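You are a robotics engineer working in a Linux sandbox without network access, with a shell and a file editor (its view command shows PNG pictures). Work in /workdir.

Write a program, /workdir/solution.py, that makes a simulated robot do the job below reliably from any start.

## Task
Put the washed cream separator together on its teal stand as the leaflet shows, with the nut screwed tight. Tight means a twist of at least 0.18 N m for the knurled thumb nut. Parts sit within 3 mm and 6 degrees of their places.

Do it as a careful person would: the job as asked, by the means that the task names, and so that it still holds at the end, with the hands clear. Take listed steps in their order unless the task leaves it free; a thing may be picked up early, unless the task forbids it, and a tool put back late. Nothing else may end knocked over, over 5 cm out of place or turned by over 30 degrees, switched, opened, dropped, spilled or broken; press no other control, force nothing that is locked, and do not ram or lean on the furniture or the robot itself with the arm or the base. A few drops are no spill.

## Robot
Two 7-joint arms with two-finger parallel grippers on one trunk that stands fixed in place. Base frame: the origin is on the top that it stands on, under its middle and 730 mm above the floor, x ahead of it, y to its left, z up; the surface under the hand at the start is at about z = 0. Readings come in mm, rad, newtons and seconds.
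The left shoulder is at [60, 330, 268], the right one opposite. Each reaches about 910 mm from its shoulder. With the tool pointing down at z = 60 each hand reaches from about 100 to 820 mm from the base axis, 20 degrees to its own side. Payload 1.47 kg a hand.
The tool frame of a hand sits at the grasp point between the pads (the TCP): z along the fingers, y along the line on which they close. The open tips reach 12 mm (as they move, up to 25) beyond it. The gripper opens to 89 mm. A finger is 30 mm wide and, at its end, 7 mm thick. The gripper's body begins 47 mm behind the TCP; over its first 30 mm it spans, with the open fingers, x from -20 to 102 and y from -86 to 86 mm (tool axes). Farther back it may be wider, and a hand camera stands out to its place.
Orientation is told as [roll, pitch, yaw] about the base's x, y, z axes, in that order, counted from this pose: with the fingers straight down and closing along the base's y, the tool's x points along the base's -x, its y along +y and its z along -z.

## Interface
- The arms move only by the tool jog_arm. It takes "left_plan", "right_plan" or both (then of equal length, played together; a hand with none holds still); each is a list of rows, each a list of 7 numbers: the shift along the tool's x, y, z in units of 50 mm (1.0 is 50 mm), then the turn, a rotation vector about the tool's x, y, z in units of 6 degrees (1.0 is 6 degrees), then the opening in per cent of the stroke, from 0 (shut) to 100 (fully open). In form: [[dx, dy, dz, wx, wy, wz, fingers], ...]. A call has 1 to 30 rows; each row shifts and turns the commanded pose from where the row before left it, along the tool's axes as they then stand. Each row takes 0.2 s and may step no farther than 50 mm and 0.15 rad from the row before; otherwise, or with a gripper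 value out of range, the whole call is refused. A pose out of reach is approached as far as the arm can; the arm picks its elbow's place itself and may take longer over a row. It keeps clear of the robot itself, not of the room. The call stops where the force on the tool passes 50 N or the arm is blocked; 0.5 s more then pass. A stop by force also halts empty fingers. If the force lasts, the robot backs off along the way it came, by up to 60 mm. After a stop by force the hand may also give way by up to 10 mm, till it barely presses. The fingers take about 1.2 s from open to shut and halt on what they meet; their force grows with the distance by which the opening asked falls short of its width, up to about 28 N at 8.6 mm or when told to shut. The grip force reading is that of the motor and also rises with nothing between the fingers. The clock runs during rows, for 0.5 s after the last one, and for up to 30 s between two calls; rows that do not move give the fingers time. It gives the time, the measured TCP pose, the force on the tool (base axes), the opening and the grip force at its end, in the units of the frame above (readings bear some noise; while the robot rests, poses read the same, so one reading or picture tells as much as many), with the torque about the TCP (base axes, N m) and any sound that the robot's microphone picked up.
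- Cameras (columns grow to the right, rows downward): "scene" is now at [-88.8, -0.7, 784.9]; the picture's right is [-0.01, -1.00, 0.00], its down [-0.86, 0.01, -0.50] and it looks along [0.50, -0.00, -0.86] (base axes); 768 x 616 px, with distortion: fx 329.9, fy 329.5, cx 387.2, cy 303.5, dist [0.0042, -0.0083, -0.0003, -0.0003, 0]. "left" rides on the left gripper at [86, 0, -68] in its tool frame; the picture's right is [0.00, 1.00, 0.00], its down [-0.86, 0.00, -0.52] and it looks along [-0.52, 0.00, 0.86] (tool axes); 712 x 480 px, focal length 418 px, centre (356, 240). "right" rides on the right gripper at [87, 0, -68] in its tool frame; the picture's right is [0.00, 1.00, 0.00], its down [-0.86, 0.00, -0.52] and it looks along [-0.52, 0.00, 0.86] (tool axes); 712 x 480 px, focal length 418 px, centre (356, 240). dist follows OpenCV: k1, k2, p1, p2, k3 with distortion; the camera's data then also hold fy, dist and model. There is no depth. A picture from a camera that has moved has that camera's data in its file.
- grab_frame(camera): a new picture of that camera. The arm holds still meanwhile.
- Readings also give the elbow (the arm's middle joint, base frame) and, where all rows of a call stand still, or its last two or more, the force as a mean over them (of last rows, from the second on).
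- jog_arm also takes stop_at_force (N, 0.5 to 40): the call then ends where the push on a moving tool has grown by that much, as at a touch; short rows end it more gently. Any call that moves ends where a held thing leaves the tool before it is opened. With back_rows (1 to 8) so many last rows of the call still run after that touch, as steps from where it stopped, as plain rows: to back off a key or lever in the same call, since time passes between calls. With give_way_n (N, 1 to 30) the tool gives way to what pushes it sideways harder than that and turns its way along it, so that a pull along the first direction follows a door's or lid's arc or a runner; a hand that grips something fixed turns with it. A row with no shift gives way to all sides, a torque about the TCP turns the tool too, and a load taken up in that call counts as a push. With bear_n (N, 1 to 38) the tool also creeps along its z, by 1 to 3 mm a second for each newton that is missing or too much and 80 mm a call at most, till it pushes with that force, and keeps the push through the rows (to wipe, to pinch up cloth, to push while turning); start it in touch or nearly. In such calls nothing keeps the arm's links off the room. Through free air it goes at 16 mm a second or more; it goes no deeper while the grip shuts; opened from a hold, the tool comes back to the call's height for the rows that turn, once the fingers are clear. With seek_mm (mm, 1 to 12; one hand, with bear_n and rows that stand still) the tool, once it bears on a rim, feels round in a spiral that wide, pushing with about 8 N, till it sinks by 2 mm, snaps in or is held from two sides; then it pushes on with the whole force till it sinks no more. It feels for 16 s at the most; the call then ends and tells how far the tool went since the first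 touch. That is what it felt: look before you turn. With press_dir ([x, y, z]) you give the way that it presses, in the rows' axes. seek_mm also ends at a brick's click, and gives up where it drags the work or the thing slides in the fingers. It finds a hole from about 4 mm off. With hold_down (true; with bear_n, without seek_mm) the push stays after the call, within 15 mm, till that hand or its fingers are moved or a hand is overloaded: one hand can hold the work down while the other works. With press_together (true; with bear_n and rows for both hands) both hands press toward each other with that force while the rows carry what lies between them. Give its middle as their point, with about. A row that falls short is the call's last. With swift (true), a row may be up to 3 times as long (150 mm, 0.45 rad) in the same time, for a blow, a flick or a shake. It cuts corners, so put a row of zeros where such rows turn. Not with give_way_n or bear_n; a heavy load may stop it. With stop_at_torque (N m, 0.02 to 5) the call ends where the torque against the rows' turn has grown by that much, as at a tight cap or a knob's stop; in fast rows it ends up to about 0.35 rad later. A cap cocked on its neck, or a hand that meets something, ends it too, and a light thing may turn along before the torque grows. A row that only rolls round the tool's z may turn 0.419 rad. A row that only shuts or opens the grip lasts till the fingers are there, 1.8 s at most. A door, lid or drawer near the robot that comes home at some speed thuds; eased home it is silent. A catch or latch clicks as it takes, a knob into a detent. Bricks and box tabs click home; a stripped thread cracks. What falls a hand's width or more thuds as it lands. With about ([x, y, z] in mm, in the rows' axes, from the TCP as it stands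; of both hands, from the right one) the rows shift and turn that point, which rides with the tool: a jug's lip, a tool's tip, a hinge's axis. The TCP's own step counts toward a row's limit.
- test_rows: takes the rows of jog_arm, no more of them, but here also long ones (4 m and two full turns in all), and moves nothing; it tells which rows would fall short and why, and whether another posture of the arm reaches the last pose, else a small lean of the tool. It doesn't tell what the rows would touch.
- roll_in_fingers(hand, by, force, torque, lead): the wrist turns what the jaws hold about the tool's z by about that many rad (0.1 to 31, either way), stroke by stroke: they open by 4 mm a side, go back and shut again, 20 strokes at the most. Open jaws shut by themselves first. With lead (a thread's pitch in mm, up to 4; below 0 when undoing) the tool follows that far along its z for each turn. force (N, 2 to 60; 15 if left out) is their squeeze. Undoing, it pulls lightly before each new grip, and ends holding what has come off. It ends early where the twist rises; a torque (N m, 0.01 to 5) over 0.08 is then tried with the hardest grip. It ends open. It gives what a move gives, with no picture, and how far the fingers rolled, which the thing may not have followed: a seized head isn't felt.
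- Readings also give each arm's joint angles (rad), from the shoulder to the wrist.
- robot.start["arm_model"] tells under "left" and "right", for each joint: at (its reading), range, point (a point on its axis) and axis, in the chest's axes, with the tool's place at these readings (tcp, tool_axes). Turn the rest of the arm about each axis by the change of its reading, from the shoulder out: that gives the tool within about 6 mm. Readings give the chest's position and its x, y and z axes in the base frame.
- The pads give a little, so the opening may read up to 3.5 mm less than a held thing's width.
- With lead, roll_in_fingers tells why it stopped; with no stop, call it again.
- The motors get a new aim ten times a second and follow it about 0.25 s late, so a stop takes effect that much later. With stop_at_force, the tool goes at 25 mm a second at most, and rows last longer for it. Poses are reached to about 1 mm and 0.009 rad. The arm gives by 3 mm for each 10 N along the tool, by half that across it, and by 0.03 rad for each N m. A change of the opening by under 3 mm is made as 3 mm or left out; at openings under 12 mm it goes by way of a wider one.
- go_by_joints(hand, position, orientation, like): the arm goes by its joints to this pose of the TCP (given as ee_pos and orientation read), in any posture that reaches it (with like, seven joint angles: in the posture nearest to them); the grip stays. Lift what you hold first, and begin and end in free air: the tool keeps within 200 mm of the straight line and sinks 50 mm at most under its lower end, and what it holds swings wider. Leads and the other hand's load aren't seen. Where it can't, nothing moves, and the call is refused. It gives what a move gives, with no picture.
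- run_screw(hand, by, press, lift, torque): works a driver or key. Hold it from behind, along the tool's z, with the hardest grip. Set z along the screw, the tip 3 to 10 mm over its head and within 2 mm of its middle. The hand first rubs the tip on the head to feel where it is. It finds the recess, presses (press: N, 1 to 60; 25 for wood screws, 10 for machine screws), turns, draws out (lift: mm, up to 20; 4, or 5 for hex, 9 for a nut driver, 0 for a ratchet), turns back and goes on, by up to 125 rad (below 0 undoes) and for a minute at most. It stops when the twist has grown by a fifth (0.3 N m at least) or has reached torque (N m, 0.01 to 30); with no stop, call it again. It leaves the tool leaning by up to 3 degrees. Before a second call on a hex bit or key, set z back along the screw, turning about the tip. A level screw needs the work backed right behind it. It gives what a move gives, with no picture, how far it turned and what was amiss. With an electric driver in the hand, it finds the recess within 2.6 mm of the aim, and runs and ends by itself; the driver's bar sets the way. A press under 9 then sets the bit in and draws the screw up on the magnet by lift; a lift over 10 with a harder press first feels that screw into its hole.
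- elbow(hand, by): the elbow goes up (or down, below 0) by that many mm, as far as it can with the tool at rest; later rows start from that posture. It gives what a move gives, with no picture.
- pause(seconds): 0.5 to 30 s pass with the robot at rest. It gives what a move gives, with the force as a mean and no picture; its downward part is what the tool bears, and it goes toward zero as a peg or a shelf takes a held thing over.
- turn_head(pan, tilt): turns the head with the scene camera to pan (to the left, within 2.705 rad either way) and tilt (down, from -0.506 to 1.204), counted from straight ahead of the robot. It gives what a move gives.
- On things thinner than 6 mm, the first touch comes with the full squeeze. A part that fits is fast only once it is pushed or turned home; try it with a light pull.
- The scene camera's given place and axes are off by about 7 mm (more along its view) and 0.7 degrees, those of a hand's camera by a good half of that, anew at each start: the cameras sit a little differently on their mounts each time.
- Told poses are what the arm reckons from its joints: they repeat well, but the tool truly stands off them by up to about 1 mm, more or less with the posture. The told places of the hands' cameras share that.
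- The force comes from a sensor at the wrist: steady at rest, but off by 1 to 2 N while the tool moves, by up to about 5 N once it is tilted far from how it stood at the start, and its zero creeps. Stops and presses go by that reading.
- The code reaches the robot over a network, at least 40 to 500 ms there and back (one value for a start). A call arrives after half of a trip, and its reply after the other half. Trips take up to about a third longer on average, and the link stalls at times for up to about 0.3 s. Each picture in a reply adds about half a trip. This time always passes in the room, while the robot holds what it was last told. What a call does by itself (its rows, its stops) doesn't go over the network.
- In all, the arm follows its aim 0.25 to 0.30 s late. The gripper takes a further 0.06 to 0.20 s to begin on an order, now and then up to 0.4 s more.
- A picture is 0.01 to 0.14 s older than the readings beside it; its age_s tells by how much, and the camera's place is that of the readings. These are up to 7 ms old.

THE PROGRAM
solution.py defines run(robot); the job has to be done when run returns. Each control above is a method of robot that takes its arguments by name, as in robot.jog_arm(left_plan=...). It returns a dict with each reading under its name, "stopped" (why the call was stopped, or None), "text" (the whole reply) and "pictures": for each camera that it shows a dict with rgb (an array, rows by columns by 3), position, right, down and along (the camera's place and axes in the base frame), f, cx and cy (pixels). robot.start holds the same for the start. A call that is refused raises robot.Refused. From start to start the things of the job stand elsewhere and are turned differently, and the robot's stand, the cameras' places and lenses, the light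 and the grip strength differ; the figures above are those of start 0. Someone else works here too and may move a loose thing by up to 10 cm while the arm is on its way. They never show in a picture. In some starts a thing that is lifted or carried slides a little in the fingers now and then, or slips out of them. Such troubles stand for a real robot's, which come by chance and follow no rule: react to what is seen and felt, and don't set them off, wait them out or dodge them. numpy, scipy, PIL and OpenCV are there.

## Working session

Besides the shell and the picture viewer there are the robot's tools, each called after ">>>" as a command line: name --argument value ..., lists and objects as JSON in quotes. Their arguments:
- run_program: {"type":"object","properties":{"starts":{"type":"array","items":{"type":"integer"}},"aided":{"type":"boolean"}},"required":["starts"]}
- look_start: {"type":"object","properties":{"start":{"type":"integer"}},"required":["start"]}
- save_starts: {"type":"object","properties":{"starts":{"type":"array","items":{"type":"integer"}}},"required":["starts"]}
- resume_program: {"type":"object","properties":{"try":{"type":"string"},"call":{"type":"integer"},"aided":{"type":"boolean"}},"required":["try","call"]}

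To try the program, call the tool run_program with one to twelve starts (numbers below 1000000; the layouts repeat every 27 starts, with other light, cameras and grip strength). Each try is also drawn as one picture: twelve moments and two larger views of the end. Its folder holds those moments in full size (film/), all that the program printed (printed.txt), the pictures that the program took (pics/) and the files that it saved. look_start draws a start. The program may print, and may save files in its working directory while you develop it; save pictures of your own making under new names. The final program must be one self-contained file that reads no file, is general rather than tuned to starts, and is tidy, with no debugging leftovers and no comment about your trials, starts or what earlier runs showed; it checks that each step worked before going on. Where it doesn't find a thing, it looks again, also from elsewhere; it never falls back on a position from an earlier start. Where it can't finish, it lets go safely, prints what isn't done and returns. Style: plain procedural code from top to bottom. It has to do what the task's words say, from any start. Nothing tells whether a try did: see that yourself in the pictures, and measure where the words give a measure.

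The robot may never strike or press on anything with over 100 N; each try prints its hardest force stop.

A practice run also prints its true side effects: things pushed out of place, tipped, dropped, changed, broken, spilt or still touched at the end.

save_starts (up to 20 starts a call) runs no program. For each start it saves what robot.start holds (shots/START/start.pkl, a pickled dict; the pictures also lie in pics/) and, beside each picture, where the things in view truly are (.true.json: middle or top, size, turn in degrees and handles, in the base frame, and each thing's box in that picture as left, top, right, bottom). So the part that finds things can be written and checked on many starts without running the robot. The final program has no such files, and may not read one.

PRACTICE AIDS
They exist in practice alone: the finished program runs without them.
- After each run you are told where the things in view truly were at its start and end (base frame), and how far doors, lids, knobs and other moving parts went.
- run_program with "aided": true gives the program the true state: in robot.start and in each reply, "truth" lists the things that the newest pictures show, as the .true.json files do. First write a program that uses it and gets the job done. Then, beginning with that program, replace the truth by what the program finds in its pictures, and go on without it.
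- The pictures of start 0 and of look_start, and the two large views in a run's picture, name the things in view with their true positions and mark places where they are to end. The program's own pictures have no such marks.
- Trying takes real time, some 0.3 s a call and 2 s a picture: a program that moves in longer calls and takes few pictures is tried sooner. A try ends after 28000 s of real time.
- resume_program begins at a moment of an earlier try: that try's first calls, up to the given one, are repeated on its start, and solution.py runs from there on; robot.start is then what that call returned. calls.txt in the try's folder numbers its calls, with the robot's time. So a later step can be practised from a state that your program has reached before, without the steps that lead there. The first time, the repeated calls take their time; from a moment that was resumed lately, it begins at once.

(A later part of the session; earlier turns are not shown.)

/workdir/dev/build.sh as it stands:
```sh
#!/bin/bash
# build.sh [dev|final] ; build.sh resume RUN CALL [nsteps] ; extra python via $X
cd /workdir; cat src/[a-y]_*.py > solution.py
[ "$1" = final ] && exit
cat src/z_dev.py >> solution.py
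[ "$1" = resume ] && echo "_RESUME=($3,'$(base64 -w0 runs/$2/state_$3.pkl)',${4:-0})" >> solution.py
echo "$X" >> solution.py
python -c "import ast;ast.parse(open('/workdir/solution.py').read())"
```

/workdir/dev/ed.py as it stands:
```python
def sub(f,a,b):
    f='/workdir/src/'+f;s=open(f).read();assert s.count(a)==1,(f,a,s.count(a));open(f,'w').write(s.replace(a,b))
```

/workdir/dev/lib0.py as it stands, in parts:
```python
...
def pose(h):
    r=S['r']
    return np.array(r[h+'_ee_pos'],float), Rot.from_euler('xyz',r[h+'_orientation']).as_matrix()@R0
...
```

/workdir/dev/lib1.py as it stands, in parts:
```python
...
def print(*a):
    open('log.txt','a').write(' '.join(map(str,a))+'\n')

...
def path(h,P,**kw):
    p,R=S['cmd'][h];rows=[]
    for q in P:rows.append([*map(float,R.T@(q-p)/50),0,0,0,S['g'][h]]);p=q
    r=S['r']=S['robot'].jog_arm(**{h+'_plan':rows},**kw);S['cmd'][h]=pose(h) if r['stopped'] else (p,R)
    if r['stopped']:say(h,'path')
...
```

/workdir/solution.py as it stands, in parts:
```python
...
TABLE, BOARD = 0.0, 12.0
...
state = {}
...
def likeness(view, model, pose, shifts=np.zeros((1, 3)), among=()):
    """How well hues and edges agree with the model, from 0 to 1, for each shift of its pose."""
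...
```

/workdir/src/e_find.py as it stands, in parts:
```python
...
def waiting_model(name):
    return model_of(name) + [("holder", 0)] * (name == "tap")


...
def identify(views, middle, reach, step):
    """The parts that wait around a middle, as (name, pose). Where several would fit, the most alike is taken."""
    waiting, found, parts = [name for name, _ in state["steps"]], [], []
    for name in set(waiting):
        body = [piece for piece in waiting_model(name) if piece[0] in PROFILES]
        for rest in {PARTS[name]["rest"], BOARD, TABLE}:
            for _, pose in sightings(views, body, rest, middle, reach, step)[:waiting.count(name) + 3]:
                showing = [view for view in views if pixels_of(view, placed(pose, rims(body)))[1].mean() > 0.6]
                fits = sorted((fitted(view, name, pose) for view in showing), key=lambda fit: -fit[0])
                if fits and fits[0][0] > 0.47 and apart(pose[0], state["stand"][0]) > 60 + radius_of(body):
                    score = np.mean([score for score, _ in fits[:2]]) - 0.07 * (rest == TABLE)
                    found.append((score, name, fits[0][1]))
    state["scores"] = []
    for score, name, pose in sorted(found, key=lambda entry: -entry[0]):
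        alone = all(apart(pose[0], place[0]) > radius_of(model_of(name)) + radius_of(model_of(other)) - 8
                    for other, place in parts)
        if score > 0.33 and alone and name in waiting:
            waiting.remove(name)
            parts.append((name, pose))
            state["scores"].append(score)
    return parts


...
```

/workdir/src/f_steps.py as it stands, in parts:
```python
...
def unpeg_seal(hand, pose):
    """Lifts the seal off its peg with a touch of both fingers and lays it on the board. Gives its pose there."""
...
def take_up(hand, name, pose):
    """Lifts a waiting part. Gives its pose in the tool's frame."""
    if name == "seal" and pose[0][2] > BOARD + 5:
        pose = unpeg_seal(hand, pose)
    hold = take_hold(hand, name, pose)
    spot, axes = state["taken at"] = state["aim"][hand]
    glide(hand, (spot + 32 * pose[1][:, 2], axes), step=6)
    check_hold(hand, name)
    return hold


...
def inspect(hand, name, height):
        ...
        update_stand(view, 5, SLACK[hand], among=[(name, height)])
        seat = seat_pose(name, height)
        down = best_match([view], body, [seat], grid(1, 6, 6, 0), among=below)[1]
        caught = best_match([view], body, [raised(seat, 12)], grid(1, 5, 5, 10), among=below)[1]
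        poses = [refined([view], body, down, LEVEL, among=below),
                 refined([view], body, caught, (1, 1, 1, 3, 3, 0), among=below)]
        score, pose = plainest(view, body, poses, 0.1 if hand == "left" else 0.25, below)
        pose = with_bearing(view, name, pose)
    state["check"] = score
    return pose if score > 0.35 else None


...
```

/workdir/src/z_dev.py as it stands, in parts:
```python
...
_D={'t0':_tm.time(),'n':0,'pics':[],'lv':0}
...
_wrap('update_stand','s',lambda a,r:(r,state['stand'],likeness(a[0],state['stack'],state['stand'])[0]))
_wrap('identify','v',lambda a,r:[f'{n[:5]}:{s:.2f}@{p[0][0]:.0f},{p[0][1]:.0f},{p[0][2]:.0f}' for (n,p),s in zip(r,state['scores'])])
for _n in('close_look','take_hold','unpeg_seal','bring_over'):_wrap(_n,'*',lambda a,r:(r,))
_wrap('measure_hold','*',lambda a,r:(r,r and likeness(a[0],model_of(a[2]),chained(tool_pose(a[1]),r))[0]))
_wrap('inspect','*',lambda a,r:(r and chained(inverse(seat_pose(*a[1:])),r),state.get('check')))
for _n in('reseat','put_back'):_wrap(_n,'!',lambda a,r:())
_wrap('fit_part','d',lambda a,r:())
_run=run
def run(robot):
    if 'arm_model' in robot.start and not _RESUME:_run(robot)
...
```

```bash
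cd /workdir; grep -H "Trying again\|Stopped" runs/03[4-9]*/printed.txt runs/041*/printed.txt | cut -c1-170; cat dev/sum.py; cat dev/ed.py; cat dev/names.py; ls runs/041_start19 | head -30
```

```text
runs/034_start0/printed.txt:Stopped: the tap could not be put on. Not put on: tap.
runs/039_start17/printed.txt:Trying again: the skim pan is not in the fingers.
runs/039_start18/printed.txt:Trying again: the seal did not land flat on the board.
runs/039_start18/printed.txt:Trying again: the seal did not land flat on the board.
runs/039_start18/printed.txt:Trying again: the nut is not in the fingers.
runs/041_start19/printed.txt:Trying again: the tank is not in the fingers.
runs/041_start21/printed.txt:Trying again: the hood is not in the fingers.
runs/041_start22/printed.txt:Trying again: the hood is not in the fingers.
runs/041_start23/printed.txt:Trying again: the fingers met something on the way to the skim pan.
runs/041_start45/printed.txt:Stopped: the seal does not sit right. Not done: seal, distributor, disc, disc, disc, disc, disc, disc, disc, disc, parting disc, hood, nut, s
# compact per-step summary of the newest runs: sum.py n [filter]
import sys,glob,os,re
a=sys.argv[1] if len(sys.argv)>1 else '1'
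D=sorted(glob.glob('/workdir/runs/*'))[-int(a):] if a.isdigit() and a[0]!='0' and int(a)<30 else sorted(sum([glob.glob(f'/workdir/runs/{x}*') for x in a.split(',')],[]))
flt=sys.argv[2] if len(sys.argv)>2 else ''
for d in D:
    out=[''];print('>>',os.path.basename(d))
    for l in open(d+'/log.txt'):
        k,n,r=l.rstrip().split(' ',2)
        if k=='#':out.append(f"{n} {r.split(' clock')[0] if 'END' not in r else r}:")
        elif k=='!':out[-1]+=f' !{n}['+re.sub(r' w .*?\]','',r)[:110]+']'
        elif k=='t':out[-1]+=' t'+r.split()[3]
        elif k=='=':tr=r.split(' stand')[0]
        elif k=='v':out[-1]+=' v'+(r.split(':')[1][:4] if r.count(':')==1 else str(r.count(':')))
        elif k=='s' and 'False' in r:out[-1]+=' !nostand'
        elif k=='*':
            w=r.split()
            if w[0]=='measure_hold':out[-1]+=' h'+' '.join(w[1:5]+w[6:])
            elif w[0]=='inspect':out[-1]+=' I'+' '.join(w[1:]).replace('None','!None')+(' T'+tr.split(' ',1)[-1].replace(', ',',') if 'tr' in dir() else '')
            elif 'None' in r:out[-1]+=f' !{w[0]}'
            elif w[0] in('calibrate','read_switch'):out[-1]+=' '+r
        elif k=='x':out[-1]+=' '+r
    for o in out:
        if o and re.search(flt,o):print(' ',o[:int(os.environ.get('W',420))])
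def sub(f,a,b):
    f='/workdir/src/'+f;s=open(f).read();assert s.count(a)==1,(f,a,s.count(a));open(f,'w').write(s.replace(a,b))
# undefined / unused global names in solution.py
import ast,builtins,sys
src=open('/workdir/solution.py').read();t=ast.parse(src)
G=set(dir(builtins))
for n in t.body:
    if isinstance(n,ast.FunctionDef):G.add(n.name)
    elif isinstance(n,(ast.Import,ast.ImportFrom)):G|={(a.asname or a.name) for a in n.names}
    else:G|={x.id for x in ast.walk(n) if isinstance(x,ast.Name) and isinstance(x.ctx,ast.Store)}
used={x.id for x in ast.walk(t) if isinstance(x,ast.Name) and isinstance(x.ctx,ast.Load)}
for n in t.body:
    if isinstance(n,ast.FunctionDef):
        L={x.id for x in ast.walk(n) if isinstance(x,ast.Name) and isinstance(x.ctx,ast.Store)}|{x.arg for x in ast.walk(n) if isinstance(x,ast.arg)}|{x.name for x in ast.walk(n) if isinstance(x,(ast.FunctionDef,ast.ExceptHandler))}
        U={x.id for x in ast.walk(n) if isinstance(x,ast.Name) and isinstance(x.ctx,ast.Load)}
        if U-L-G:print('undefined',n.name,U-L-G)
        if L-U-{n.name,'_',None}:print('unused local',n.name,L-U-{n.name,'_',None})
        if (L&G)-{n.name}-set(dir(builtins)):print('shadows',n.name,(L&G)-{n.name})
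print('unused',G-set(dir(builtins))-used-{'run'})
print('long',[i+1 for i,l in enumerate(src.split('\n')) if len(l)>120])
calls.txt
film
film.png
log.txt
pics
pics.pkl
printed.txt
solution.py
state_103.pkl
state_123.pkl
state_143.pkl
state_163.pkl
state_183.pkl
state_19.pkl
state_203.pkl
state_223.pkl
state_243.pkl
state_264.pkl
state_285.pkl
state_330.pkl
state_357.pkl
state_378.pkl
state_399.pkl
state_420.pkl
state_461.pkl
state_60.pkl
state_81.pkl
```

```bash
cd /workdir; cat > /tmp/e.py <<'E'
import sys; sys.path.insert(0,'dev')
from ed import sub
sub('e_find.py','    state["scores"] = []\n','')
sub('e_find.py','            state["scores"].append(score)\n','')
sub('f_steps.py','    state["check"] = score\n','')
sub('f_steps.py','''        pose = unpeg_seal(hand, pose)
''','''        pose = unpeg_seal(hand, pose)
    if name == "disc" and pose[0][2] < BOARD + 5:
        raise RuntimeError("the disc is off its peg and lies too flat to be gripped")
''')
sub('z_dev.py',"""[f'{n[:5]}:{s:.2f}@{p[0][0]:.0f},{p[0][1]:.0f},{p[0][2]:.0f}' for (n,p),s in zip(r,state['scores'])]""","""[f'{n[:5]}:{max(likeness(v,waiting_model(n),p)[0] for v in a[0]):.2f}@{p[0][0]:.0f},{p[0][1]:.0f},{p[0][2]:.0f}' for (n,p) in r]""")
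sub('z_dev.py',"state.get('check')","_D.get('check')")
sub('z_dev.py',"_run=run\n","""def _keep(n):
    fn=globals()[n]
    def g(*a,**kw):
        r=fn(*a,**kw)
        if _tb.extract_stack()[-2].name=='inspect':_D['check']=r[0]
        return r
    globals()[n]=g
_keep('plainest');_keep('best_match')
_run=run
""")
E
python /tmp/e.py; dev/build.sh final; python dev/names.py; wc solution.py
```

```text
shadows without_fingers {'side'}
shadows faces_of {'side'}
shadows unhidden {'side'}
shadows outline {'side'}
shadows paired_edges {'side'}
shadows glide {'k'}
shadows grip_pose {'side'}
shadows choose_grip {'side'}
shadows put_seal_on {'side'}
unused set()
long []
 1074  6374 50600 solution.py
```

>>> run_program --starts '[1017,2003,3008,4010]'

```text
start 1017: the program ran to its end; ended at 959 s after 467 calls; force stops 0; side effects: none; picture: runs/045_start1017/film.png
truly, at the start (base frame, mm): separator stand middle [460.0, -99.0, 96.0], turned 136.0 degrees; rubber bowl seal middle [672.0, -95.0, 28.0], turned 136.0 degrees; milk distributor middle [735.0, -156.0, 35.0], turned 136.0 degrees; cone disc middle [799.0, -217.0, 36.0], turned 136.0 degrees; cone disc middle [863.0, -277.0, 36.0], turned 136.0 degrees; cone disc middle [599.0, -171.0, 36.0], turned 136.0 degrees; cone disc middle [663.0, -232.0, 36.0], turned 136.0 degrees; cone disc middle [726.0, -292.0, 36.0], turned 136.0 degrees; cone disc middle [527.0, -247.0, 36.0], turned 136.0 degrees; cone disc middle [590.0, -307.0, 36.0], turned 136.0 degrees; cone disc middle [654.0, -368.0, 36.0], turned 136.0 degrees; brass parting disc middle [717.0, -429.0, 44.0], turned 136.0 degrees; bowl hood middle [790.0, -353.0, 45.0], turned 136.0 degrees; skim milk pan middle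 [288.0, -11.0, 41.0], turned -44.0 degrees; cream pan middle [402.0, 88.0, 30.0], turned -24.0 degrees; float chamber middle [282.0, 279.0, 32.0], turned 136.0 degrees
truly, at the end (base frame, mm): separator stand middle [460.0, -99.0, 96.0], turned 136.0 degrees; skim milk pan middle [490.0, -104.0, 125.0], turned -8.0 degrees; cream pan middle [447.0, -72.0, 166.0], turned 115.0 degrees; float chamber middle [461.0, -100.0, 198.0], turned 137.0 degrees; milk tank middle [459.0, -99.0, 253.0], turned 136.0 degrees; tank stopper middle [449.0, -89.0, 268.0], turned 137.0 degrees; separator leaflet middle [393.0, -497.0, 133.0], turned 129.0 degrees
The separator is together and the nut is tight.

start 2003: the program ran to its end; ended at 1178 s after 555 calls; force stops 0; side effects: none; picture: runs/045_start2003/film.png
truly, at the start (base frame, mm): separator stand middle [431.0, -61.0, 96.0], turned 135.0 degrees; rubber bowl seal middle [644.0, -60.0, 28.0], turned 135.0 degrees; milk distributor middle [706.0, -122.0, 35.0], turned 135.0 degrees; cone disc middle [768.0, -184.0, 36.0], turned 135.0 degrees; cone disc middle [831.0, -246.0, 36.0], turned 135.0 degrees; cone disc middle [570.0, -135.0, 36.0], turned 135.0 degrees; cone disc middle [632.0, -197.0, 36.0], turned 135.0 degrees; cone disc middle [694.0, -259.0, 36.0], turned 135.0 degrees; cone disc middle [496.0, -209.0, 36.0], turned 135.0 degrees; cone disc middle [558.0, -271.0, 36.0], turned 135.0 degrees; cone disc middle [620.0, -333.0, 36.0], turned 135.0 degrees; brass parting disc middle [683.0, -395.0, 44.0], turned 135.0 degrees; bowl hood middle [757.0, -321.0, 45.0], turned 135.0 degrees; skim milk pan middle [262.0, 30.0, 41.0], turned -45.0 degrees; cream pan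 middle [377.0, 128.0, 30.0], turned -25.0 degrees; float chamber middle [260.0, 320.0, 32.0], turned 135.0 degrees
truly, at the end (base frame, mm): separator stand middle [432.0, -61.0, 96.0], turned 135.0 degrees; skim milk pan middle [463.0, -67.0, 125.0], turned -12.0 degrees; cream pan middle [421.0, -33.0, 166.0], turned 114.0 degrees; float chamber middle [434.0, -61.0, 198.0], turned 136.0 degrees; milk tank middle [432.0, -61.0, 253.0], turned 136.0 degrees; tank stopper middle [422.0, -50.0, 268.0], turned 135.0 degrees; separator leaflet middle [400.0, -481.0, 133.0], turned 128.0 degrees
Trying again: the seal did not land flat on the board.
Trying again: the seal did not land flat on the board.
Trying again: the distributor is not in the fingers.
The separator is together and the nut is tight.

start 3008: the program ran to its end; ended at 977 s after 485 calls; force stops 0; side effects: none; picture: runs/045_start3008/film.png
truly, at the start (base frame, mm): separator stand middle [456.0, -80.0, 96.0], turned 135.0 degrees; rubber bowl seal middle [669.0, -81.0, 28.0], turned 135.0 degrees; milk distributor middle [730.0, -144.0, 35.0], turned 135.0 degrees; cone disc middle [792.0, -206.0, 36.0], turned 135.0 degrees; cone disc middle [854.0, -269.0, 36.0], turned 135.0 degrees; cone disc middle [594.0, -155.0, 36.0], turned 135.0 degrees; cone disc middle [656.0, -217.0, 36.0], turned 135.0 degrees; cone disc middle [718.0, -280.0, 36.0], turned 135.0 degrees; cone disc middle [519.0, -229.0, 36.0], turned 135.0 degrees; cone disc middle [581.0, -291.0, 36.0], turned 135.0 degrees; cone disc middle [643.0, -354.0, 36.0], turned 135.0 degrees; brass parting disc middle [705.0, -416.0, 44.0], turned 135.0 degrees; bowl hood middle [780.0, -342.0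, 45.0], turned 135.0 degrees; skim milk pan middle [287.0, 13.0, 41.0], turned -45.0 degrees; cream pan middle [403.0, 109.0, 30.0], turned -25.0 degrees; float chamber middle [289.0, 303.0, 32.0], turned 135.0 degrees
truly, at the end (base frame, mm): separator stand middle [457.0, -80.0, 96.0], turned 135.0 degrees; skim milk pan middle [487.0, -85.0, 125.0], turned -11.0 degrees; cream pan middle [445.0, -52.0, 166.0], turned 114.0 degrees; float chamber middle [458.0, -80.0, 198.0], turned 136.0 degrees; milk tank middle [457.0, -79.0, 253.0], turned 135.0 degrees; tank stopper middle [446.0, -68.0, 268.0], turned 134.0 degrees; separator leaflet middle [385.0, -508.0, 133.0], turned 152.0 degrees
The separator is together and the nut is tight.

start 4010: the program ran to its end; ended at 1116 s after 479 calls; force stops 0; side effects: none; picture: runs/045_start4010/film.png
truly, at the start (base frame, mm): separator stand middle [459.0, -94.0, 96.0], turned 136.0 degrees; rubber bowl seal middle [671.0, -92.0, 28.0], turned 136.0 degrees; milk distributor middle [734.0, -153.0, 35.0], turned 136.0 degrees; cone disc middle [797.0, -214.0, 36.0], turned 136.0 degrees; cone disc middle [860.0, -276.0, 36.0], turned 136.0 degrees; cone disc middle [598.0, -167.0, 36.0], turned 136.0 degrees; cone disc middle [661.0, -228.0, 36.0], turned 136.0 degrees; cone disc middle [724.0, -290.0, 36.0], turned 136.0 degrees; cone disc middle [524.0, -242.0, 36.0], turned 136.0 degrees; cone disc middle [588.0, -303.0, 36.0], turned 136.0 degrees; cone disc middle [651.0, -365.0, 36.0], turned 136.0 degrees; brass parting disc middle [714.0, -426.0, 44.0], turned 136.0 degrees; bowl hood middle [787.0, -351.0, 45.0], turned 136.0 degrees; skim milk pan middle [288.0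, -5.0, 41.0], turned -44.0 degrees; cream pan middle [402.0, 94.0, 30.0], turned -24.0 degrees; float chamber middle [284.0, 285.0, 32.0], turned 136.0 degrees
truly, at the end (base frame, mm): separator stand middle [459.0, -94.0, 96.0], turned 136.0 degrees; skim milk pan middle [489.0, -100.0, 125.0], turned -10.0 degrees; cream pan middle [446.0, -68.0, 166.0], turned 115.0 degrees; float chamber middle [460.0, -96.0, 198.0], turned 136.0 degrees; milk tank middle [458.0, -95.0, 253.0], turned 136.0 degrees; tank stopper middle [448.0, -85.0, 268.0], turned 135.0 degrees; separator leaflet middle [454.0, -489.0, 133.0], turned 141.0 degrees
The separator is together and the nut is tight.
```

View /workdir/runs/045_start2003/film.png

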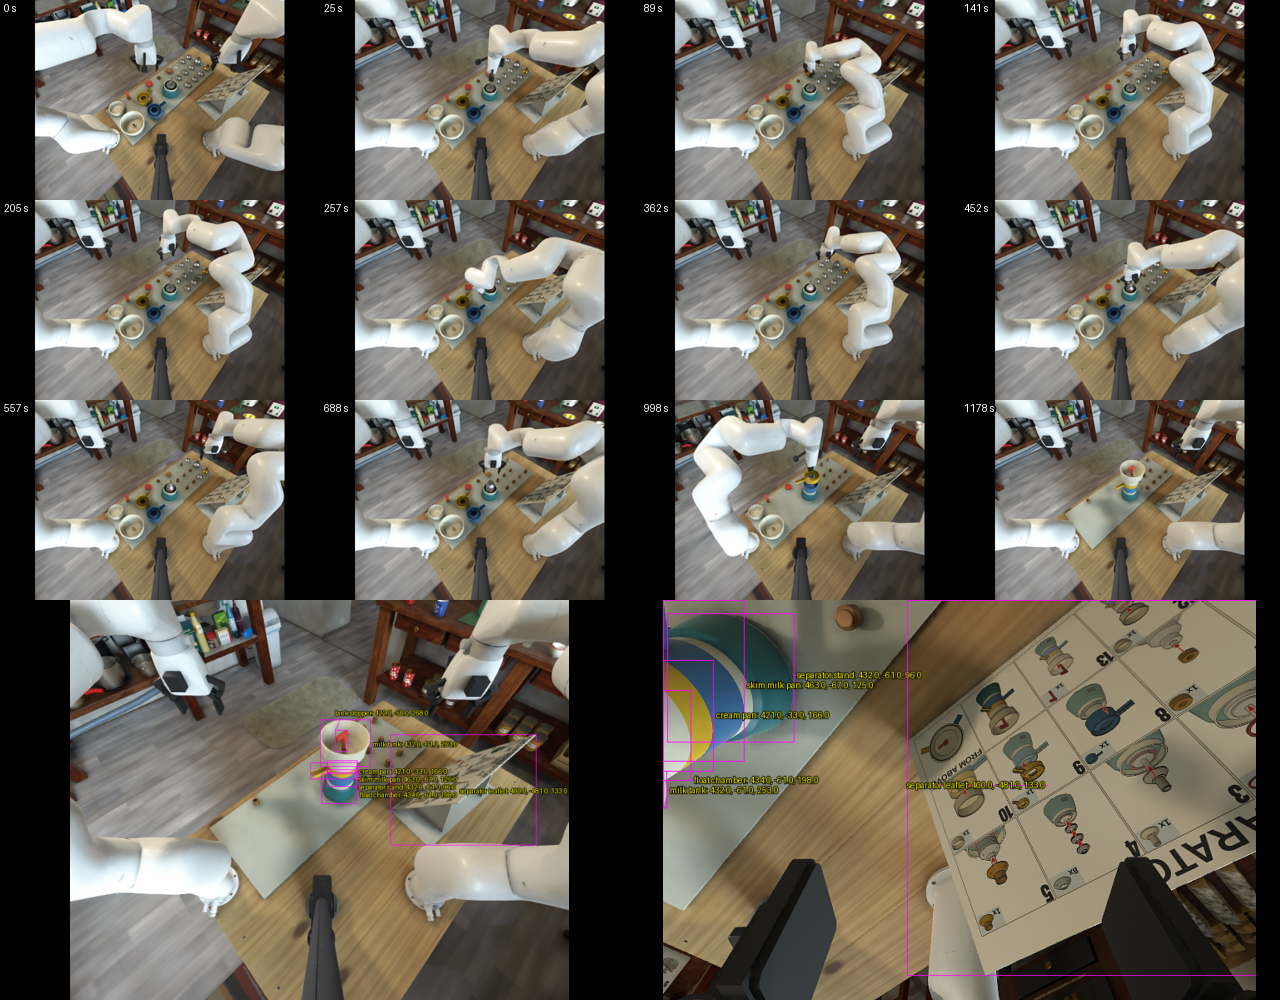

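```bash
cd /workdir; cp solution.py dev/final_045.py; ls runs/045_start2003 runs/045_start2003/pics | head -60; sed -n 18,110p runs/045_start2003/calls.txt | cut -c1-150
```

```text
runs/045_start2003:
calls.txt
film
film.png
pics
printed.txt
solution.py

runs/045_start2003/pics:
000_left.json
000_left.png
000_right.json
000_right.png
000_scene.json
000_scene.png
007_scene.json
007_scene.png
009_right.json
009_right.png
012_right.json
012_right.png
014_right.json
014_right.png
017_right.json
017_right.png
019_right.json
019_right.png
022_right.json
022_right.png
024_right.json
024_right.png
027_right.json
027_right.png
029_right.json
029_right.png
031_right.json
031_right.png
035_right.json
035_right.png
036_right.json
036_right.png
052_right.json
052_right.png
060_right.json
060_right.png
062_right.json
062_right.png
064_right.json
064_right.png
068_right.json
068_right.png
069_right.json
069_right.png
082_right.json
082_right.png
089_right.json
089_right.png
091_right.json
091_right.png
093_right.json
18 30.6 s grab_frame
19 35.2 s go_by_joints
20 35.4 s grab_frame
21 38.5 s go_by_joints
22 38.6 s grab_frame
23 40.2 s go_by_joints
24 40.3 s grab_frame
25 42.3 s go_by_joints
26 42.5 s grab_frame
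27 74.6 s go_by_joints
28 76.3 s jog_arm
29 76.4 s grab_frame
30 77.0 s grab_frame
31 78.4 s jog_arm
32 80.0 s jog_arm
33 82.6 s go_by_joints
34 84.5 s jog_arm
35 88.9 s jog_arm
36 90.0 s jog_arm
37 91.0 s jog_arm
38 92.1 s jog_arm
39 93.2 s jog_arm
40 94.7 s jog_arm
41 95.7 s jog_arm
42 96.9 s jog_arm
43 97.1 s grab_frame
44 98.2 s jog_arm
45 99.8 s jog_arm
46 101.2 s jog_arm
47 104.6 s go_by_joints
48 105.9 s jog_arm
49 106.0 s grab_frame
50 108.3 s go_by_joints
51 108.4 s grab_frame
52 109.8 s go_by_joints
53 110.0 s grab_frame
54 141.3 s go_by_joints
55 143.6 s jog_arm
56 143.7 s grab_frame
57 144.3 s grab_frame
58 145.8 s jog_arm
59 146.8 s jog_arm
60 149.1 s go_by_joints
61 150.3 s jog_arm
62 154.1 s jog_arm
63 155.3 s jog_arm
64 156.3 s jog_arm
65 157.8 s jog_arm
66 159.1 s jog_arm
67 160.2 s jog_arm
68 160.3 s grab_frame
69 161.8 s jog_arm
70 164.0 s jog_arm
71 165.4 s jog_arm
72 167.7 s go_by_joints
73 168.9 s jog_arm
74 169.1 s grab_frame
75 170.7 s go_by_joints
76 170.9 s grab_frame
77 172.9 s go_by_joints
78 173.0 s grab_frame
79 205.2 s go_by_joints
80 206.8 s jog_arm
81 206.9 s grab_frame
82 207.5 s grab_frame
83 209.1 s jog_arm
84 210.0 s jog_arm
85 212.6 s go_by_joints
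86 214.4 s jog_arm
87 219.0 s jog_arm
88 220.1 s jog_arm
89 221.2 s jog_arm
90 222.6 s jog_arm
91 223.9 s jog_arm
92 224.9 s jog_arm
93 225.1 s grab_frame
94 226.9 s jog_arm
95 228.2 s jog_arm
96 230.1 s go_by_joints
97 231.6 s jog_arm
98 232.4 s jog_arm
99 235.9 s jog_arm
100 238.1 s jog_arm
101 238.9 s jog_arm
102 240.2 s jog_arm
103 242.0 s jog_arm
104 243.8 s jog_arm
105 245.9 s go_by_joints
106 247.1 s jog_arm
107 247.2 s grab_frame
108 252.8 s jog_arm
109 255.2 s jog_arm
110 256.1 s jog_arm
```

```bash
cd /workdir; ls runs/045_start2003/pics | grep png | sed -n 14,36p | tr '\n' ' '; rm -f dev/o.png; python - <<'E'
from PIL import Image
import glob
L=sorted(glob.glob('/workdir/runs/045_start2003/pics/*right.png'))
n=[l for l in L if int(l.split('/')[-1][:3]) in (36,52,69,82)]+[l for l in L if 95<int(l.split('/')[-1][:3])<125][1:3]
o=Image.new('RGB',(534*3,360*2))
for i,f in enumerate(n):o.paste(Image.open(f).resize((534,360)),(534*(i//2),360*(i%2)))
o.save('dev/o.png');print(n)
E
```

```text
031_right.png 035_right.png 036_right.png 052_right.png 060_right.png 062_right.png 064_right.png 068_right.png 069_right.png 082_right.png 089_right.png 091_right.png 093_right.png 097_right.png 098_right.png 110_right.png 126_right.png 136_right.png 139_right.png 154_right.png 156_right.png 158_right.png 162_right.png ['/workdir/runs/045_start2003/pics/036_right.png', '/workdir/runs/045_start2003/pics/052_right.png', '/workdir/runs/045_start2003/pics/069_right.png', '/workdir/runs/045_start2003/pics/082_right.png', '/workdir/runs/045_start2003/pics/098_right.png', '/workdir/runs/045_start2003/pics/110_right.png']
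```

View /workdir/dev/o.png

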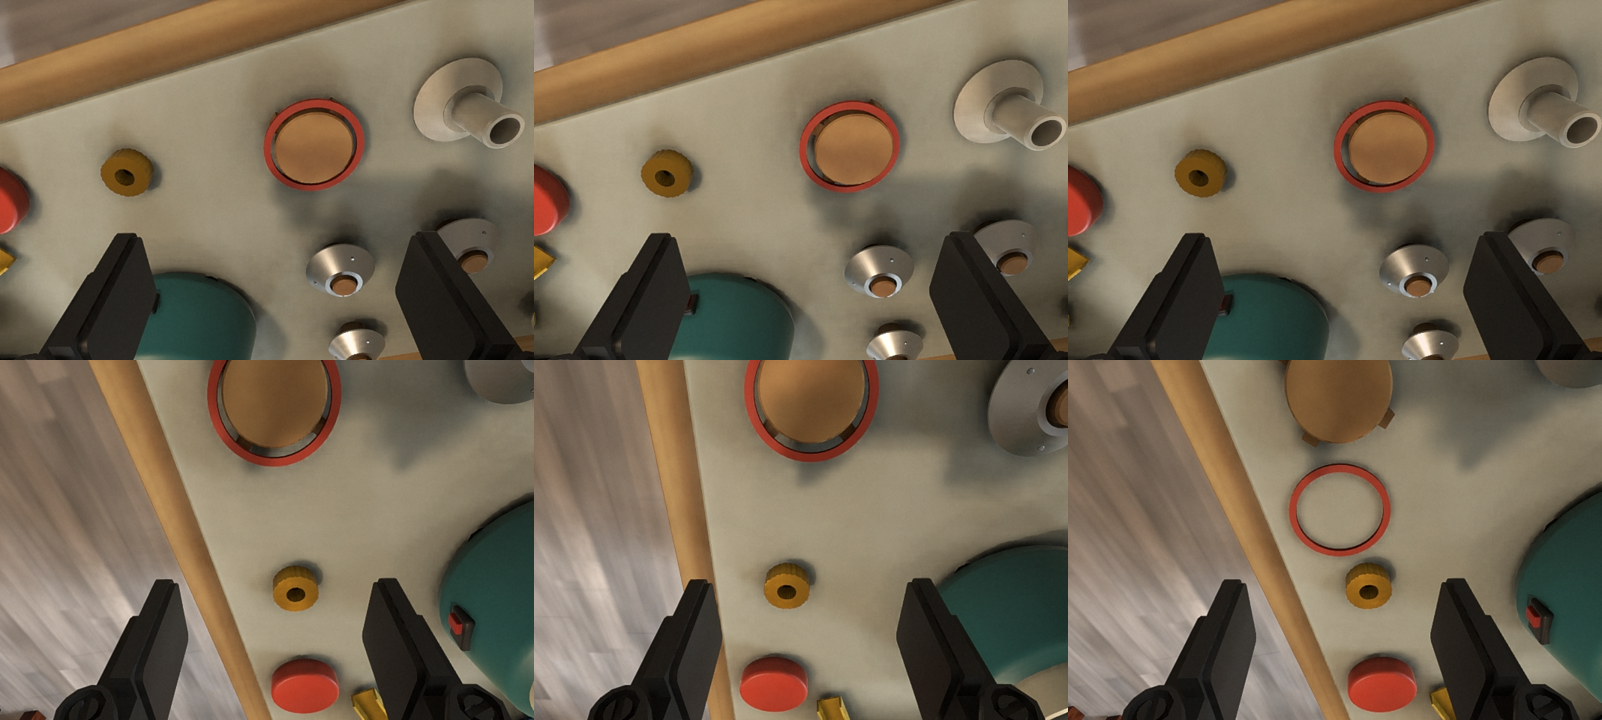

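```bash
cd /workdir; dev/build.sh
```

```text
(no output)
```

>>> run_program --starts '[2003,72,81,82,83,84,85,87,88,89]' --aided true

```text
start 2003: the program ran to its end; ended at 1042 s after 502 calls; force stops 0; side effects: none; picture: runs/046_start2003/film.png
truly, at the start (base frame, mm): separator stand middle [431.0, -61.0, 96.0], turned 135.0 degrees; rubber bowl seal middle [644.0, -60.0, 28.0], turned 135.0 degrees; milk distributor middle [706.0, -122.0, 35.0], turned 135.0 degrees; cone disc middle [768.0, -184.0, 36.0], turned 135.0 degrees; cone disc middle [831.0, -246.0, 36.0], turned 135.0 degrees; cone disc middle [570.0, -135.0, 36.0], turned 135.0 degrees; cone disc middle [632.0, -197.0, 36.0], turned 135.0 degrees; cone disc middle [694.0, -259.0, 36.0], turned 135.0 degrees; cone disc middle [496.0, -209.0, 36.0], turned 135.0 degrees; cone disc middle [558.0, -271.0, 36.0], turned 135.0 degrees; cone disc middle [620.0, -333.0, 36.0], turned 135.0 degrees; brass parting disc middle [683.0, -395.0, 44.0], turned 135.0 degrees; bowl hood middle [757.0, -321.0, 45.0], turned 135.0 degrees; skim milk pan middle [262.0, 30.0, 41.0], turned -45.0 degrees; cream pan middle [377.0, 128.0, 30.0], turned -25.0 degrees; float chamber middle [260.0, 320.0, 32.0], turned 135.0 degrees
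truly, at the end (base frame, mm): separator stand middle [431.0, -61.0, 96.0], turned 135.0 degrees; skim milk pan middle [461.0, -66.0, 125.0], turned -9.0 degrees; cream pan middle [419.0, -33.0, 166.0], turned 115.0 degrees; float chamber middle [432.0, -62.0, 198.0], turned 135.0 degrees; milk tank middle [431.0, -61.0, 253.0], turned 136.0 degrees; tank stopper middle [420.0, -50.0, 268.0], turned 135.0 degrees; separator leaflet middle [400.0, -481.0, 133.0], turned 128.0 degrees
Trying again: the float chamber is not in the fingers.
The separator is together and the nut is tight.

start 72: the program ran to its end; ended at 1102 s after 551 calls; force stops 0; side effects: none; picture: runs/046_start72/film.png
truly, at the start (base frame, mm): separator stand middle [460.0, -99.0, 96.0], turned 136.0 degrees; rubber bowl seal middle [672.0, -95.0, 28.0], turned 136.0 degrees; milk distributor middle [735.0, -156.0, 35.0], turned 136.0 degrees; cone disc middle [799.0, -217.0, 36.0], turned 136.0 degrees; cone disc middle [863.0, -277.0, 36.0], turned 136.0 degrees; cone disc middle [599.0, -171.0, 36.0], turned 136.0 degrees; cone disc middle [663.0, -232.0, 36.0], turned 136.0 degrees; cone disc middle [726.0, -292.0, 36.0], turned 136.0 degrees; cone disc middle [527.0, -247.0, 36.0], turned 136.0 degrees; cone disc middle [590.0, -307.0, 36.0], turned 136.0 degrees; cone disc middle [654.0, -368.0, 36.0], turned 136.0 degrees; brass parting disc middle [717.0, -429.0, 44.0], turned 136.0 degrees; bowl hood middle [790.0, -353.0, 45.0], turned 136.0 degrees; skim milk pan middle [288.0, -11.0, 41.0], turned -44.0 degrees; cream pan middle [402.0, 88.0, 30.0], turned -24.0 degrees; float chamber middle [282.0, 279.0, 32.0], turned 136.0 degrees
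truly, at the end (base frame, mm): separator stand middle [460.0, -99.0, 96.0], turned 136.0 degrees; skim milk pan middle [490.0, -105.0, 125.0], turned -10.0 degrees; cream pan middle [447.0, -72.0, 166.0], turned 115.0 degrees; float chamber middle [460.0, -100.0, 198.0], turned 135.0 degrees; milk tank middle [460.0, -99.0, 253.0], turned 136.0 degrees; tank stopper middle [449.0, -89.0, 268.0], turned 136.0 degrees; separator leaflet middle [393.0, -497.0, 133.0], turned 129.0 degrees
Trying again: the fingers met something on the way to the float chamber.
The separator is together and the nut is tight.

start 81: the program ran to its end; ended at 1234 s after 519 calls; force stops 0; side effects: none; picture: runs/046_start81/film.png
truly, at the start (base frame, mm): separator stand middle [419.0, -65.0, 96.0], turned 137.0 degrees; rubber bowl seal middle [631.0, -57.0, 28.0], turned 137.0 degrees; milk distributor middle [695.0, -117.0, 35.0], turned 137.0 degrees; cone disc middle [760.0, -177.0, 36.0], turned 137.0 degrees; cone disc middle [824.0, -237.0, 36.0], turned 137.0 degrees; cone disc middle [559.0, -134.0, 36.0], turned 137.0 degrees; cone disc middle [624.0, -194.0, 36.0], turned 137.0 degrees; cone disc middle [688.0, -254.0, 36.0], turned 137.0 degrees; cone disc middle [488.0, -211.0, 36.0], turned 137.0 degrees; cone disc middle [552.0, -271.0, 36.0], turned 137.0 degrees; cone disc middle [616.0, -331.0, 36.0], turned 137.0 degrees; brass parting disc middle [681.0, -391.0, 44.0], turned 137.0 degrees; bowl hood middle [752.0, -314.0, 45.0], turned 137.0 degrees; skim milk pan middle [246.0, 21.0, 41.0], turned -43.0 degrees; cream pan middle [358.0, 122.0, 30.0], turned -23.0 degrees; float chamber middle [236.0, 311.0, 32.0], turned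 137.0 degrees
truly, at the end (base frame, mm): separator stand middle [419.0, -65.0, 96.0], turned 137.0 degrees; skim milk pan middle [448.0, -69.0, 125.0], turned -9.0 degrees; cream pan middle [405.0, -37.0, 166.0], turned 117.0 degrees; float chamber middle [420.0, -65.0, 198.0], turned 136.0 degrees; milk tank middle [419.0, -64.0, 253.0], turned 137.0 degrees; tank stopper middle [409.0, -54.0, 268.0], turned 137.0 degrees; separator leaflet middle [384.0, -478.0, 133.0], turned 147.0 degrees
Trying again: the cream pan is not in the fingers.
The separator is together and the nut is tight.

start 82: the program ran to its end; ended at 1197 s after 562 calls; force stops 0; side effects: none; picture: runs/046_start82/film.png
truly, at the start (base frame, mm): separator stand middle [424.0, -71.0, 96.0], turned 135.0 degrees; rubber bowl seal middle [636.0, -70.0, 28.0], turned 135.0 degrees; milk distributor middle [699.0, -133.0, 35.0], turned 135.0 degrees; cone disc middle [761.0, -195.0, 36.0], turned 135.0 degrees; cone disc middle [823.0, -257.0, 36.0], turned 135.0 degrees; cone disc middle [562.0, -145.0, 36.0], turned 135.0 degrees; cone disc middle [624.0, -207.0, 36.0], turned 135.0 degrees; cone disc middle [687.0, -269.0, 36.0], turned 135.0 degrees; cone disc middle [488.0, -219.0, 36.0], turned 135.0 degrees; cone disc middle [550.0, -281.0, 36.0], turned 135.0 degrees; cone disc middle [612.0, -343.0, 36.0], turned 135.0 degrees; brass parting disc middle [675.0, -406.0, 44.0], turned 135.0 degrees; bowl hood middle [749.0, -331.0, 45.0], turned 135.0 degrees; skim milk pan middle [255.0, 21.0, 41.0], turned -45.0 degrees; cream pan middle [370.0, 118.0, 30.0], turned -25.0 degrees; float chamber middle [254.0, 311.0, 32.0], turned 135.0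 degrees
truly, at the end (base frame, mm): separator stand middle [424.0, -71.0, 96.0], turned 135.0 degrees; skim milk pan middle [455.0, -76.0, 125.0], turned -10.0 degrees; cream pan middle [412.0, -43.0, 166.0], turned 115.0 degrees; float chamber middle [425.0, -71.0, 198.0], turned 135.0 degrees; milk tank middle [424.0, -69.0, 253.0], turned 135.0 degrees; tank stopper middle [412.0, -57.0, 267.0], turned 135.0 degrees; separator leaflet middle [452.0, -521.0, 133.0], turned 124.0 degrees
Stopped: the tap could not be made to sit right. Not done: tap.

start 83: the program ran to its end; ended at 1051 s after 510 calls; force stops 0; side effects: none; picture: runs/046_start83/film.png
truly, at the start (base frame, mm): separator stand middle [440.0, -87.0, 96.0], turned 132.0 degrees; rubber bowl seal middle [652.0, -96.0, 28.0], turned 132.0 degrees; milk distributor middle [711.0, -161.0, 35.0], turned 132.0 degrees; cone disc middle [771.0, -226.0, 36.0], turned 132.0 degrees; cone disc middle [830.0, -291.0, 36.0], turned 132.0 degrees; cone disc middle [574.0, -167.0, 36.0], turned 132.0 degrees; cone disc middle [634.0, -232.0, 36.0], turned 132.0 degrees; cone disc middle [693.0, -297.0, 36.0], turned 132.0 degrees; cone disc middle [497.0, -238.0, 36.0], turned 132.0 degrees; cone disc middle [556.0, -303.0, 36.0], turned 132.0 degrees; cone disc middle [616.0, -368.0, 36.0], turned 132.0 degrees; brass parting disc middle [675.0, -433.0, 44.0], turned 132.0 degrees; bowl hood middle [753.0, -362.0, 45.0], turned 132.0 degrees; skim milk pan middle [275.0, 12.0, 41.0], turned -48.0 degrees; cream pan middle [395.0, 104.0, 30.0], turned -28.0 degrees; float chamber middle [287.0, 302.0, 32.0], turned 132.0 degrees
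truly, at the end (base frame, mm): separator stand middle [440.0, -87.0, 96.0], turned 132.0 degrees; skim milk pan middle [470.0, -94.0, 125.0], turned -14.0 degrees; cream pan middle [431.0, -58.0, 166.0], turned 109.0 degrees; float chamber middle [440.0, -87.0, 198.0], turned 134.0 degrees; milk tank middle [439.0, -86.0, 253.0], turned 132.0 degrees; tank stopper middle [429.0, -75.0, 268.0], turned 133.0 degrees; separator leaflet middle [336.0, -473.0, 133.0], turned 155.0 degrees
The separator is together and the nut is tight.

start 84: the program ran to its end; ended at 1090 s after 529 calls; force stops 0; side effects: none; picture: runs/046_start84/film.png
truly, at the start (base frame, mm): separator stand middle [453.0, -80.0, 96.0], turned 135.0 degrees; rubber bowl seal middle [665.0, -82.0, 28.0], turned 135.0 degrees; milk distributor middle [727.0, -144.0, 35.0], turned 135.0 degrees; cone disc middle [789.0, -207.0, 36.0], turned 135.0 degrees; cone disc middle [851.0, -270.0, 36.0], turned 135.0 degrees; cone disc middle [591.0, -155.0, 36.0], turned 135.0 degrees; cone disc middle [652.0, -218.0, 36.0], turned 135.0 degrees; cone disc middle [714.0, -281.0, 36.0], turned 135.0 degrees; cone disc middle [516.0, -229.0, 36.0], turned 135.0 degrees; cone disc middle [578.0, -292.0, 36.0], turned 135.0 degrees; cone disc middle [639.0, -354.0, 36.0], turned 135.0 degrees; brass parting disc middle [701.0, -417.0, 44.0], turned 135.0 degrees; bowl hood middle [776.0, -343.0, 45.0], turned 135.0 degrees; skim milk pan middle [284.0, 13.0, 41.0], turned -45.0 degrees; cream pan middle [400.0, 109.0, 30.0], turned -25.0 degrees; float chamber middle [286.0, 303.0, 32.0], turned 135.0 degrees
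truly, at the end (base frame, mm): separator stand middle [452.0, -81.0, 96.0], turned 135.0 degrees; skim milk pan middle [482.0, -87.0, 125.0], turned -11.0 degrees; cream pan middle [439.0, -54.0, 166.0], turned 114.0 degrees; float chamber middle [452.0, -82.0, 198.0], turned 135.0 degrees; milk tank middle [451.0, -81.0, 253.0], turned 135.0 degrees; tank stopper middle [441.0, -71.0, 268.0], turned 134.0 degrees; separator leaflet middle [479.0, -473.0, 133.0], turned 133.0 degrees
The separator is together and the nut is tight.

start 85: the program ran to its end; ended at 594 s after 307 calls; force stops 0; side effects: none; picture: runs/046_start85/film.png
truly, at the start (base frame, mm): separator stand middle [432.0, -62.0, 96.0], turned 137.0 degrees; rubber bowl seal middle [644.0, -56.0, 28.0], turned 137.0 degrees; milk distributor middle [708.0, -117.0, 35.0], turned 137.0 degrees; cone disc middle [772.0, -177.0, 36.0], turned 137.0 degrees; cone disc middle [836.0, -237.0, 36.0], turned 137.0 degrees; cone disc middle [571.0, -133.0, 36.0], turned 137.0 degrees; cone disc middle [636.0, -193.0, 36.0], turned 137.0 degrees; cone disc middle [700.0, -253.0, 36.0], turned 137.0 degrees; cone disc middle [499.0, -209.0, 36.0], turned 137.0 degrees; cone disc middle [563.0, -269.0, 36.0], turned 137.0 degrees; cone disc middle [627.0, -330.0, 36.0], turned 137.0 degrees; brass parting disc middle [691.0, -390.0, 44.0], turned 137.0 degrees; bowl hood middle [764.0, -314.0, 45.0], turned 137.0 degrees; skim milk pan middle [259.0, 24.0, 41.0], turned -43.0 degrees; cream pan middle [372.0, 125.0, 30.0], turned -23.0 degrees; float chamber middle [251.0, 314.0, 32.0], turned 137.0 degrees
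truly, at the end (base frame, mm): separator stand middle [432.0, -62.0, 96.0], turned 137.0 degrees; rubber bowl seal middle [432.0, -62.0, 102.0], turned -169.0 degrees; milk distributor middle [432.0, -62.0, 126.0], turned 137.0 degrees; cone disc middle [431.0, -62.0, 117.0], turned 140.0 degrees; cone disc middle [431.0, -62.0, 135.0], turned 137.0 degrees; cone disc middle [432.0, -63.0, 114.0], turned 141.0 degrees; cone disc middle [431.0, -62.0, 123.0], turned 136.0 degrees; cone disc middle [431.0, -63.0, 120.0], turned 136.0 degrees; cone disc middle [432.0, -63.0, 126.0], turned 137.0 degrees; cone disc middle [432.0, -63.0, 129.0], turned 140.0 degrees; cone disc middle [432.0, -62.0, 132.0], turned 136.0 degrees; brass parting disc middle [431.0, -62.0, 146.0], turned 137.0 degrees; bowl hood middle [773.0, -235.0, 41.0], turned -176.0 degrees; skim milk pan middle [259.0, 24.0, 41.0], turned -43.0 degrees; cream pan middle [372.0, 125.0, 30.0], turned -23.0 degrees; float chamber middle [251.0, 314.0, 32.0], turned 137.0 degrees
Trying again: the hood is not in the fingers.
Stopped: the hood was not found. Not done: hood, nut, skim pan, cream pan, float chamber, float, tank, tap.

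start 87: the program ran to its end; ended at 1115 s after 526 calls; force stops 0; side effects: none; picture: runs/046_start87/film.png
truly, at the start (base frame, mm): separator stand middle [456.0, -94.0, 96.0], turned 134.0 degrees; rubber bowl seal middle [668.0, -99.0, 28.0], turned 134.0 degrees; milk distributor middle [729.0, -162.0, 35.0], turned 134.0 degrees; cone disc middle [790.0, -226.0, 36.0], turned 134.0 degrees; cone disc middle [851.0, -289.0, 36.0], turned 134.0 degrees; cone disc middle [592.0, -171.0, 36.0], turned 134.0 degrees; cone disc middle [653.0, -235.0, 36.0], turned 134.0 degrees; cone disc middle [714.0, -298.0, 36.0], turned 134.0 degrees; cone disc middle [516.0, -244.0, 36.0], turned 134.0 degrees; cone disc middle [577.0, -308.0, 36.0], turned 134.0 degrees; cone disc middle [638.0, -371.0, 36.0], turned 134.0 degrees; brass parting disc middle [699.0, -435.0, 44.0], turned 134.0 degrees; bowl hood middle [775.0, -362.0, 45.0], turned 134.0 degrees; skim milk pan middle [288.0, 1.0, 41.0], turned -46.0 degrees; cream pan middle [406.0, 96.0, 30.0], turned -26.0 degrees; float chamber middle [294.0, 291.0, 32.0], turned 134.0 degrees
truly, at the end (base frame, mm): separator stand middle [456.0, -94.0, 96.0], turned 134.0 degrees; skim milk pan middle [486.0, -101.0, 125.0], turned -12.0 degrees; cream pan middle [445.0, -67.0, 166.0], turned 113.0 degrees; float chamber middle [456.0, -94.0, 198.0], turned 134.0 degrees; milk tank middle [455.0, -94.0, 253.0], turned 133.0 degrees; tank stopper middle [444.0, -82.0, 267.0], turned 134.0 degrees; separator leaflet middle [400.0, -531.0, 133.0], turned 141.0 degrees
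Trying again: the float is not in the fingers.
The separator is together and the nut is tight.

start 88: the program ran to its end; ended at 1025 s after 482 calls; force stops 0; side effects: none; picture: runs/046_start88/film.png
truly, at the start (base frame, mm): separator stand middle [424.0, -72.0, 96.0], turned 133.0 degrees; rubber bowl seal middle [636.0, -79.0, 28.0], turned 133.0 degrees; milk distributor middle [696.0, -143.0, 35.0], turned 133.0 degrees; cone disc middle [757.0, -207.0, 36.0], turned 133.0 degrees; cone disc middle [817.0, -272.0, 36.0], turned 133.0 degrees; cone disc middle [560.0, -150.0, 36.0], turned 133.0 degrees; cone disc middle [620.0, -215.0, 36.0], turned 133.0 degrees; cone disc middle [680.0, -279.0, 36.0], turned 133.0 degrees; cone disc middle [483.0, -222.0, 36.0], turned 133.0 degrees; cone disc middle [543.0, -286.0, 36.0], turned 133.0 degrees; cone disc middle [603.0, -351.0, 36.0], turned 133.0 degrees; brass parting disc middle [663.0, -415.0, 44.0], turned 133.0 degrees; bowl hood middle [740.0, -343.0, 45.0], turned 133.0 degrees; skim milk pan middle [258.0, 26.0, 41.0], turned -47.0 degrees; cream pan middle [377.0, 119.0, 30.0], turned -27.0 degrees; float chamber middle [268.0, 316.0, 32.0], turned 133.0 degrees
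truly, at the end (base frame, mm): separator stand middle [424.0, -71.0, 96.0], turned 133.0 degrees; skim milk pan middle [454.0, -78.0, 125.0], turned -12.0 degrees; cream pan middle [413.0, -44.0, 166.0], turned 114.0 degrees; float chamber middle [424.0, -72.0, 198.0], turned 133.0 degrees; milk tank middle [424.0, -71.0, 253.0], turned 133.0 degrees; tank stopper middle [414.0, -61.0, 268.0], turned 133.0 degrees; separator leaflet middle [380.0, -484.0, 133.0], turned 154.0 degrees
The separator is together and the nut is tight.

start 89: the program ran to its end; ended at 1090 s after 534 calls; force stops 0; side effects: none; picture: runs/046_start89/film.png
truly, at the start (base frame, mm): separator stand middle [419.0, -61.0, 96.0], turned 134.0 degrees; rubber bowl seal middle [632.0, -67.0, 28.0], turned 134.0 degrees; milk distributor middle [692.0, -130.0, 35.0], turned 134.0 degrees; cone disc middle [753.0, -194.0, 36.0], turned 134.0 degrees; cone disc middle [813.0, -258.0, 36.0], turned 134.0 degrees; cone disc middle [555.0, -139.0, 36.0], turned 134.0 degrees; cone disc middle [616.0, -203.0, 36.0], turned 134.0 degrees; cone disc middle [677.0, -266.0, 36.0], turned 134.0 degrees; cone disc middle [479.0, -211.0, 36.0], turned 134.0 degrees; cone disc middle [540.0, -275.0, 36.0], turned 134.0 degrees; cone disc middle [600.0, -339.0, 36.0], turned 134.0 degrees; brass parting disc middle [661.0, -403.0, 44.0], turned 134.0 degrees; bowl hood middle [737.0, -330.0, 45.0], turned 134.0 degrees; skim milk pan middle [252.0, 35.0, 41.0], turned -46.0 degrees; cream pan middle [370.0, 129.0, 30.0], turned -26.0 degrees; float chamber middle [260.0, 325.0, 32.0], turned 134.0 degrees
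truly, at the end (base frame, mm): separator stand middle [419.0, -61.0, 96.0], turned 133.0 degrees; skim milk pan middle [449.0, -67.0, 125.0], turned -11.0 degrees; cream pan middle [407.0, -34.0, 166.0], turned 113.0 degrees; float chamber middle [420.0, -61.0, 198.0], turned 133.0 degrees; milk tank middle [419.0, -60.0, 253.0], turned 132.0 degrees; tank stopper middle [409.0, -49.0, 268.0], turned 133.0 degrees; separator leaflet middle [384.0, -494.0, 133.0], turned 124.0 degrees
Trying again: the nut is not in the fingers.
The separator is together and the nut is tight.
```

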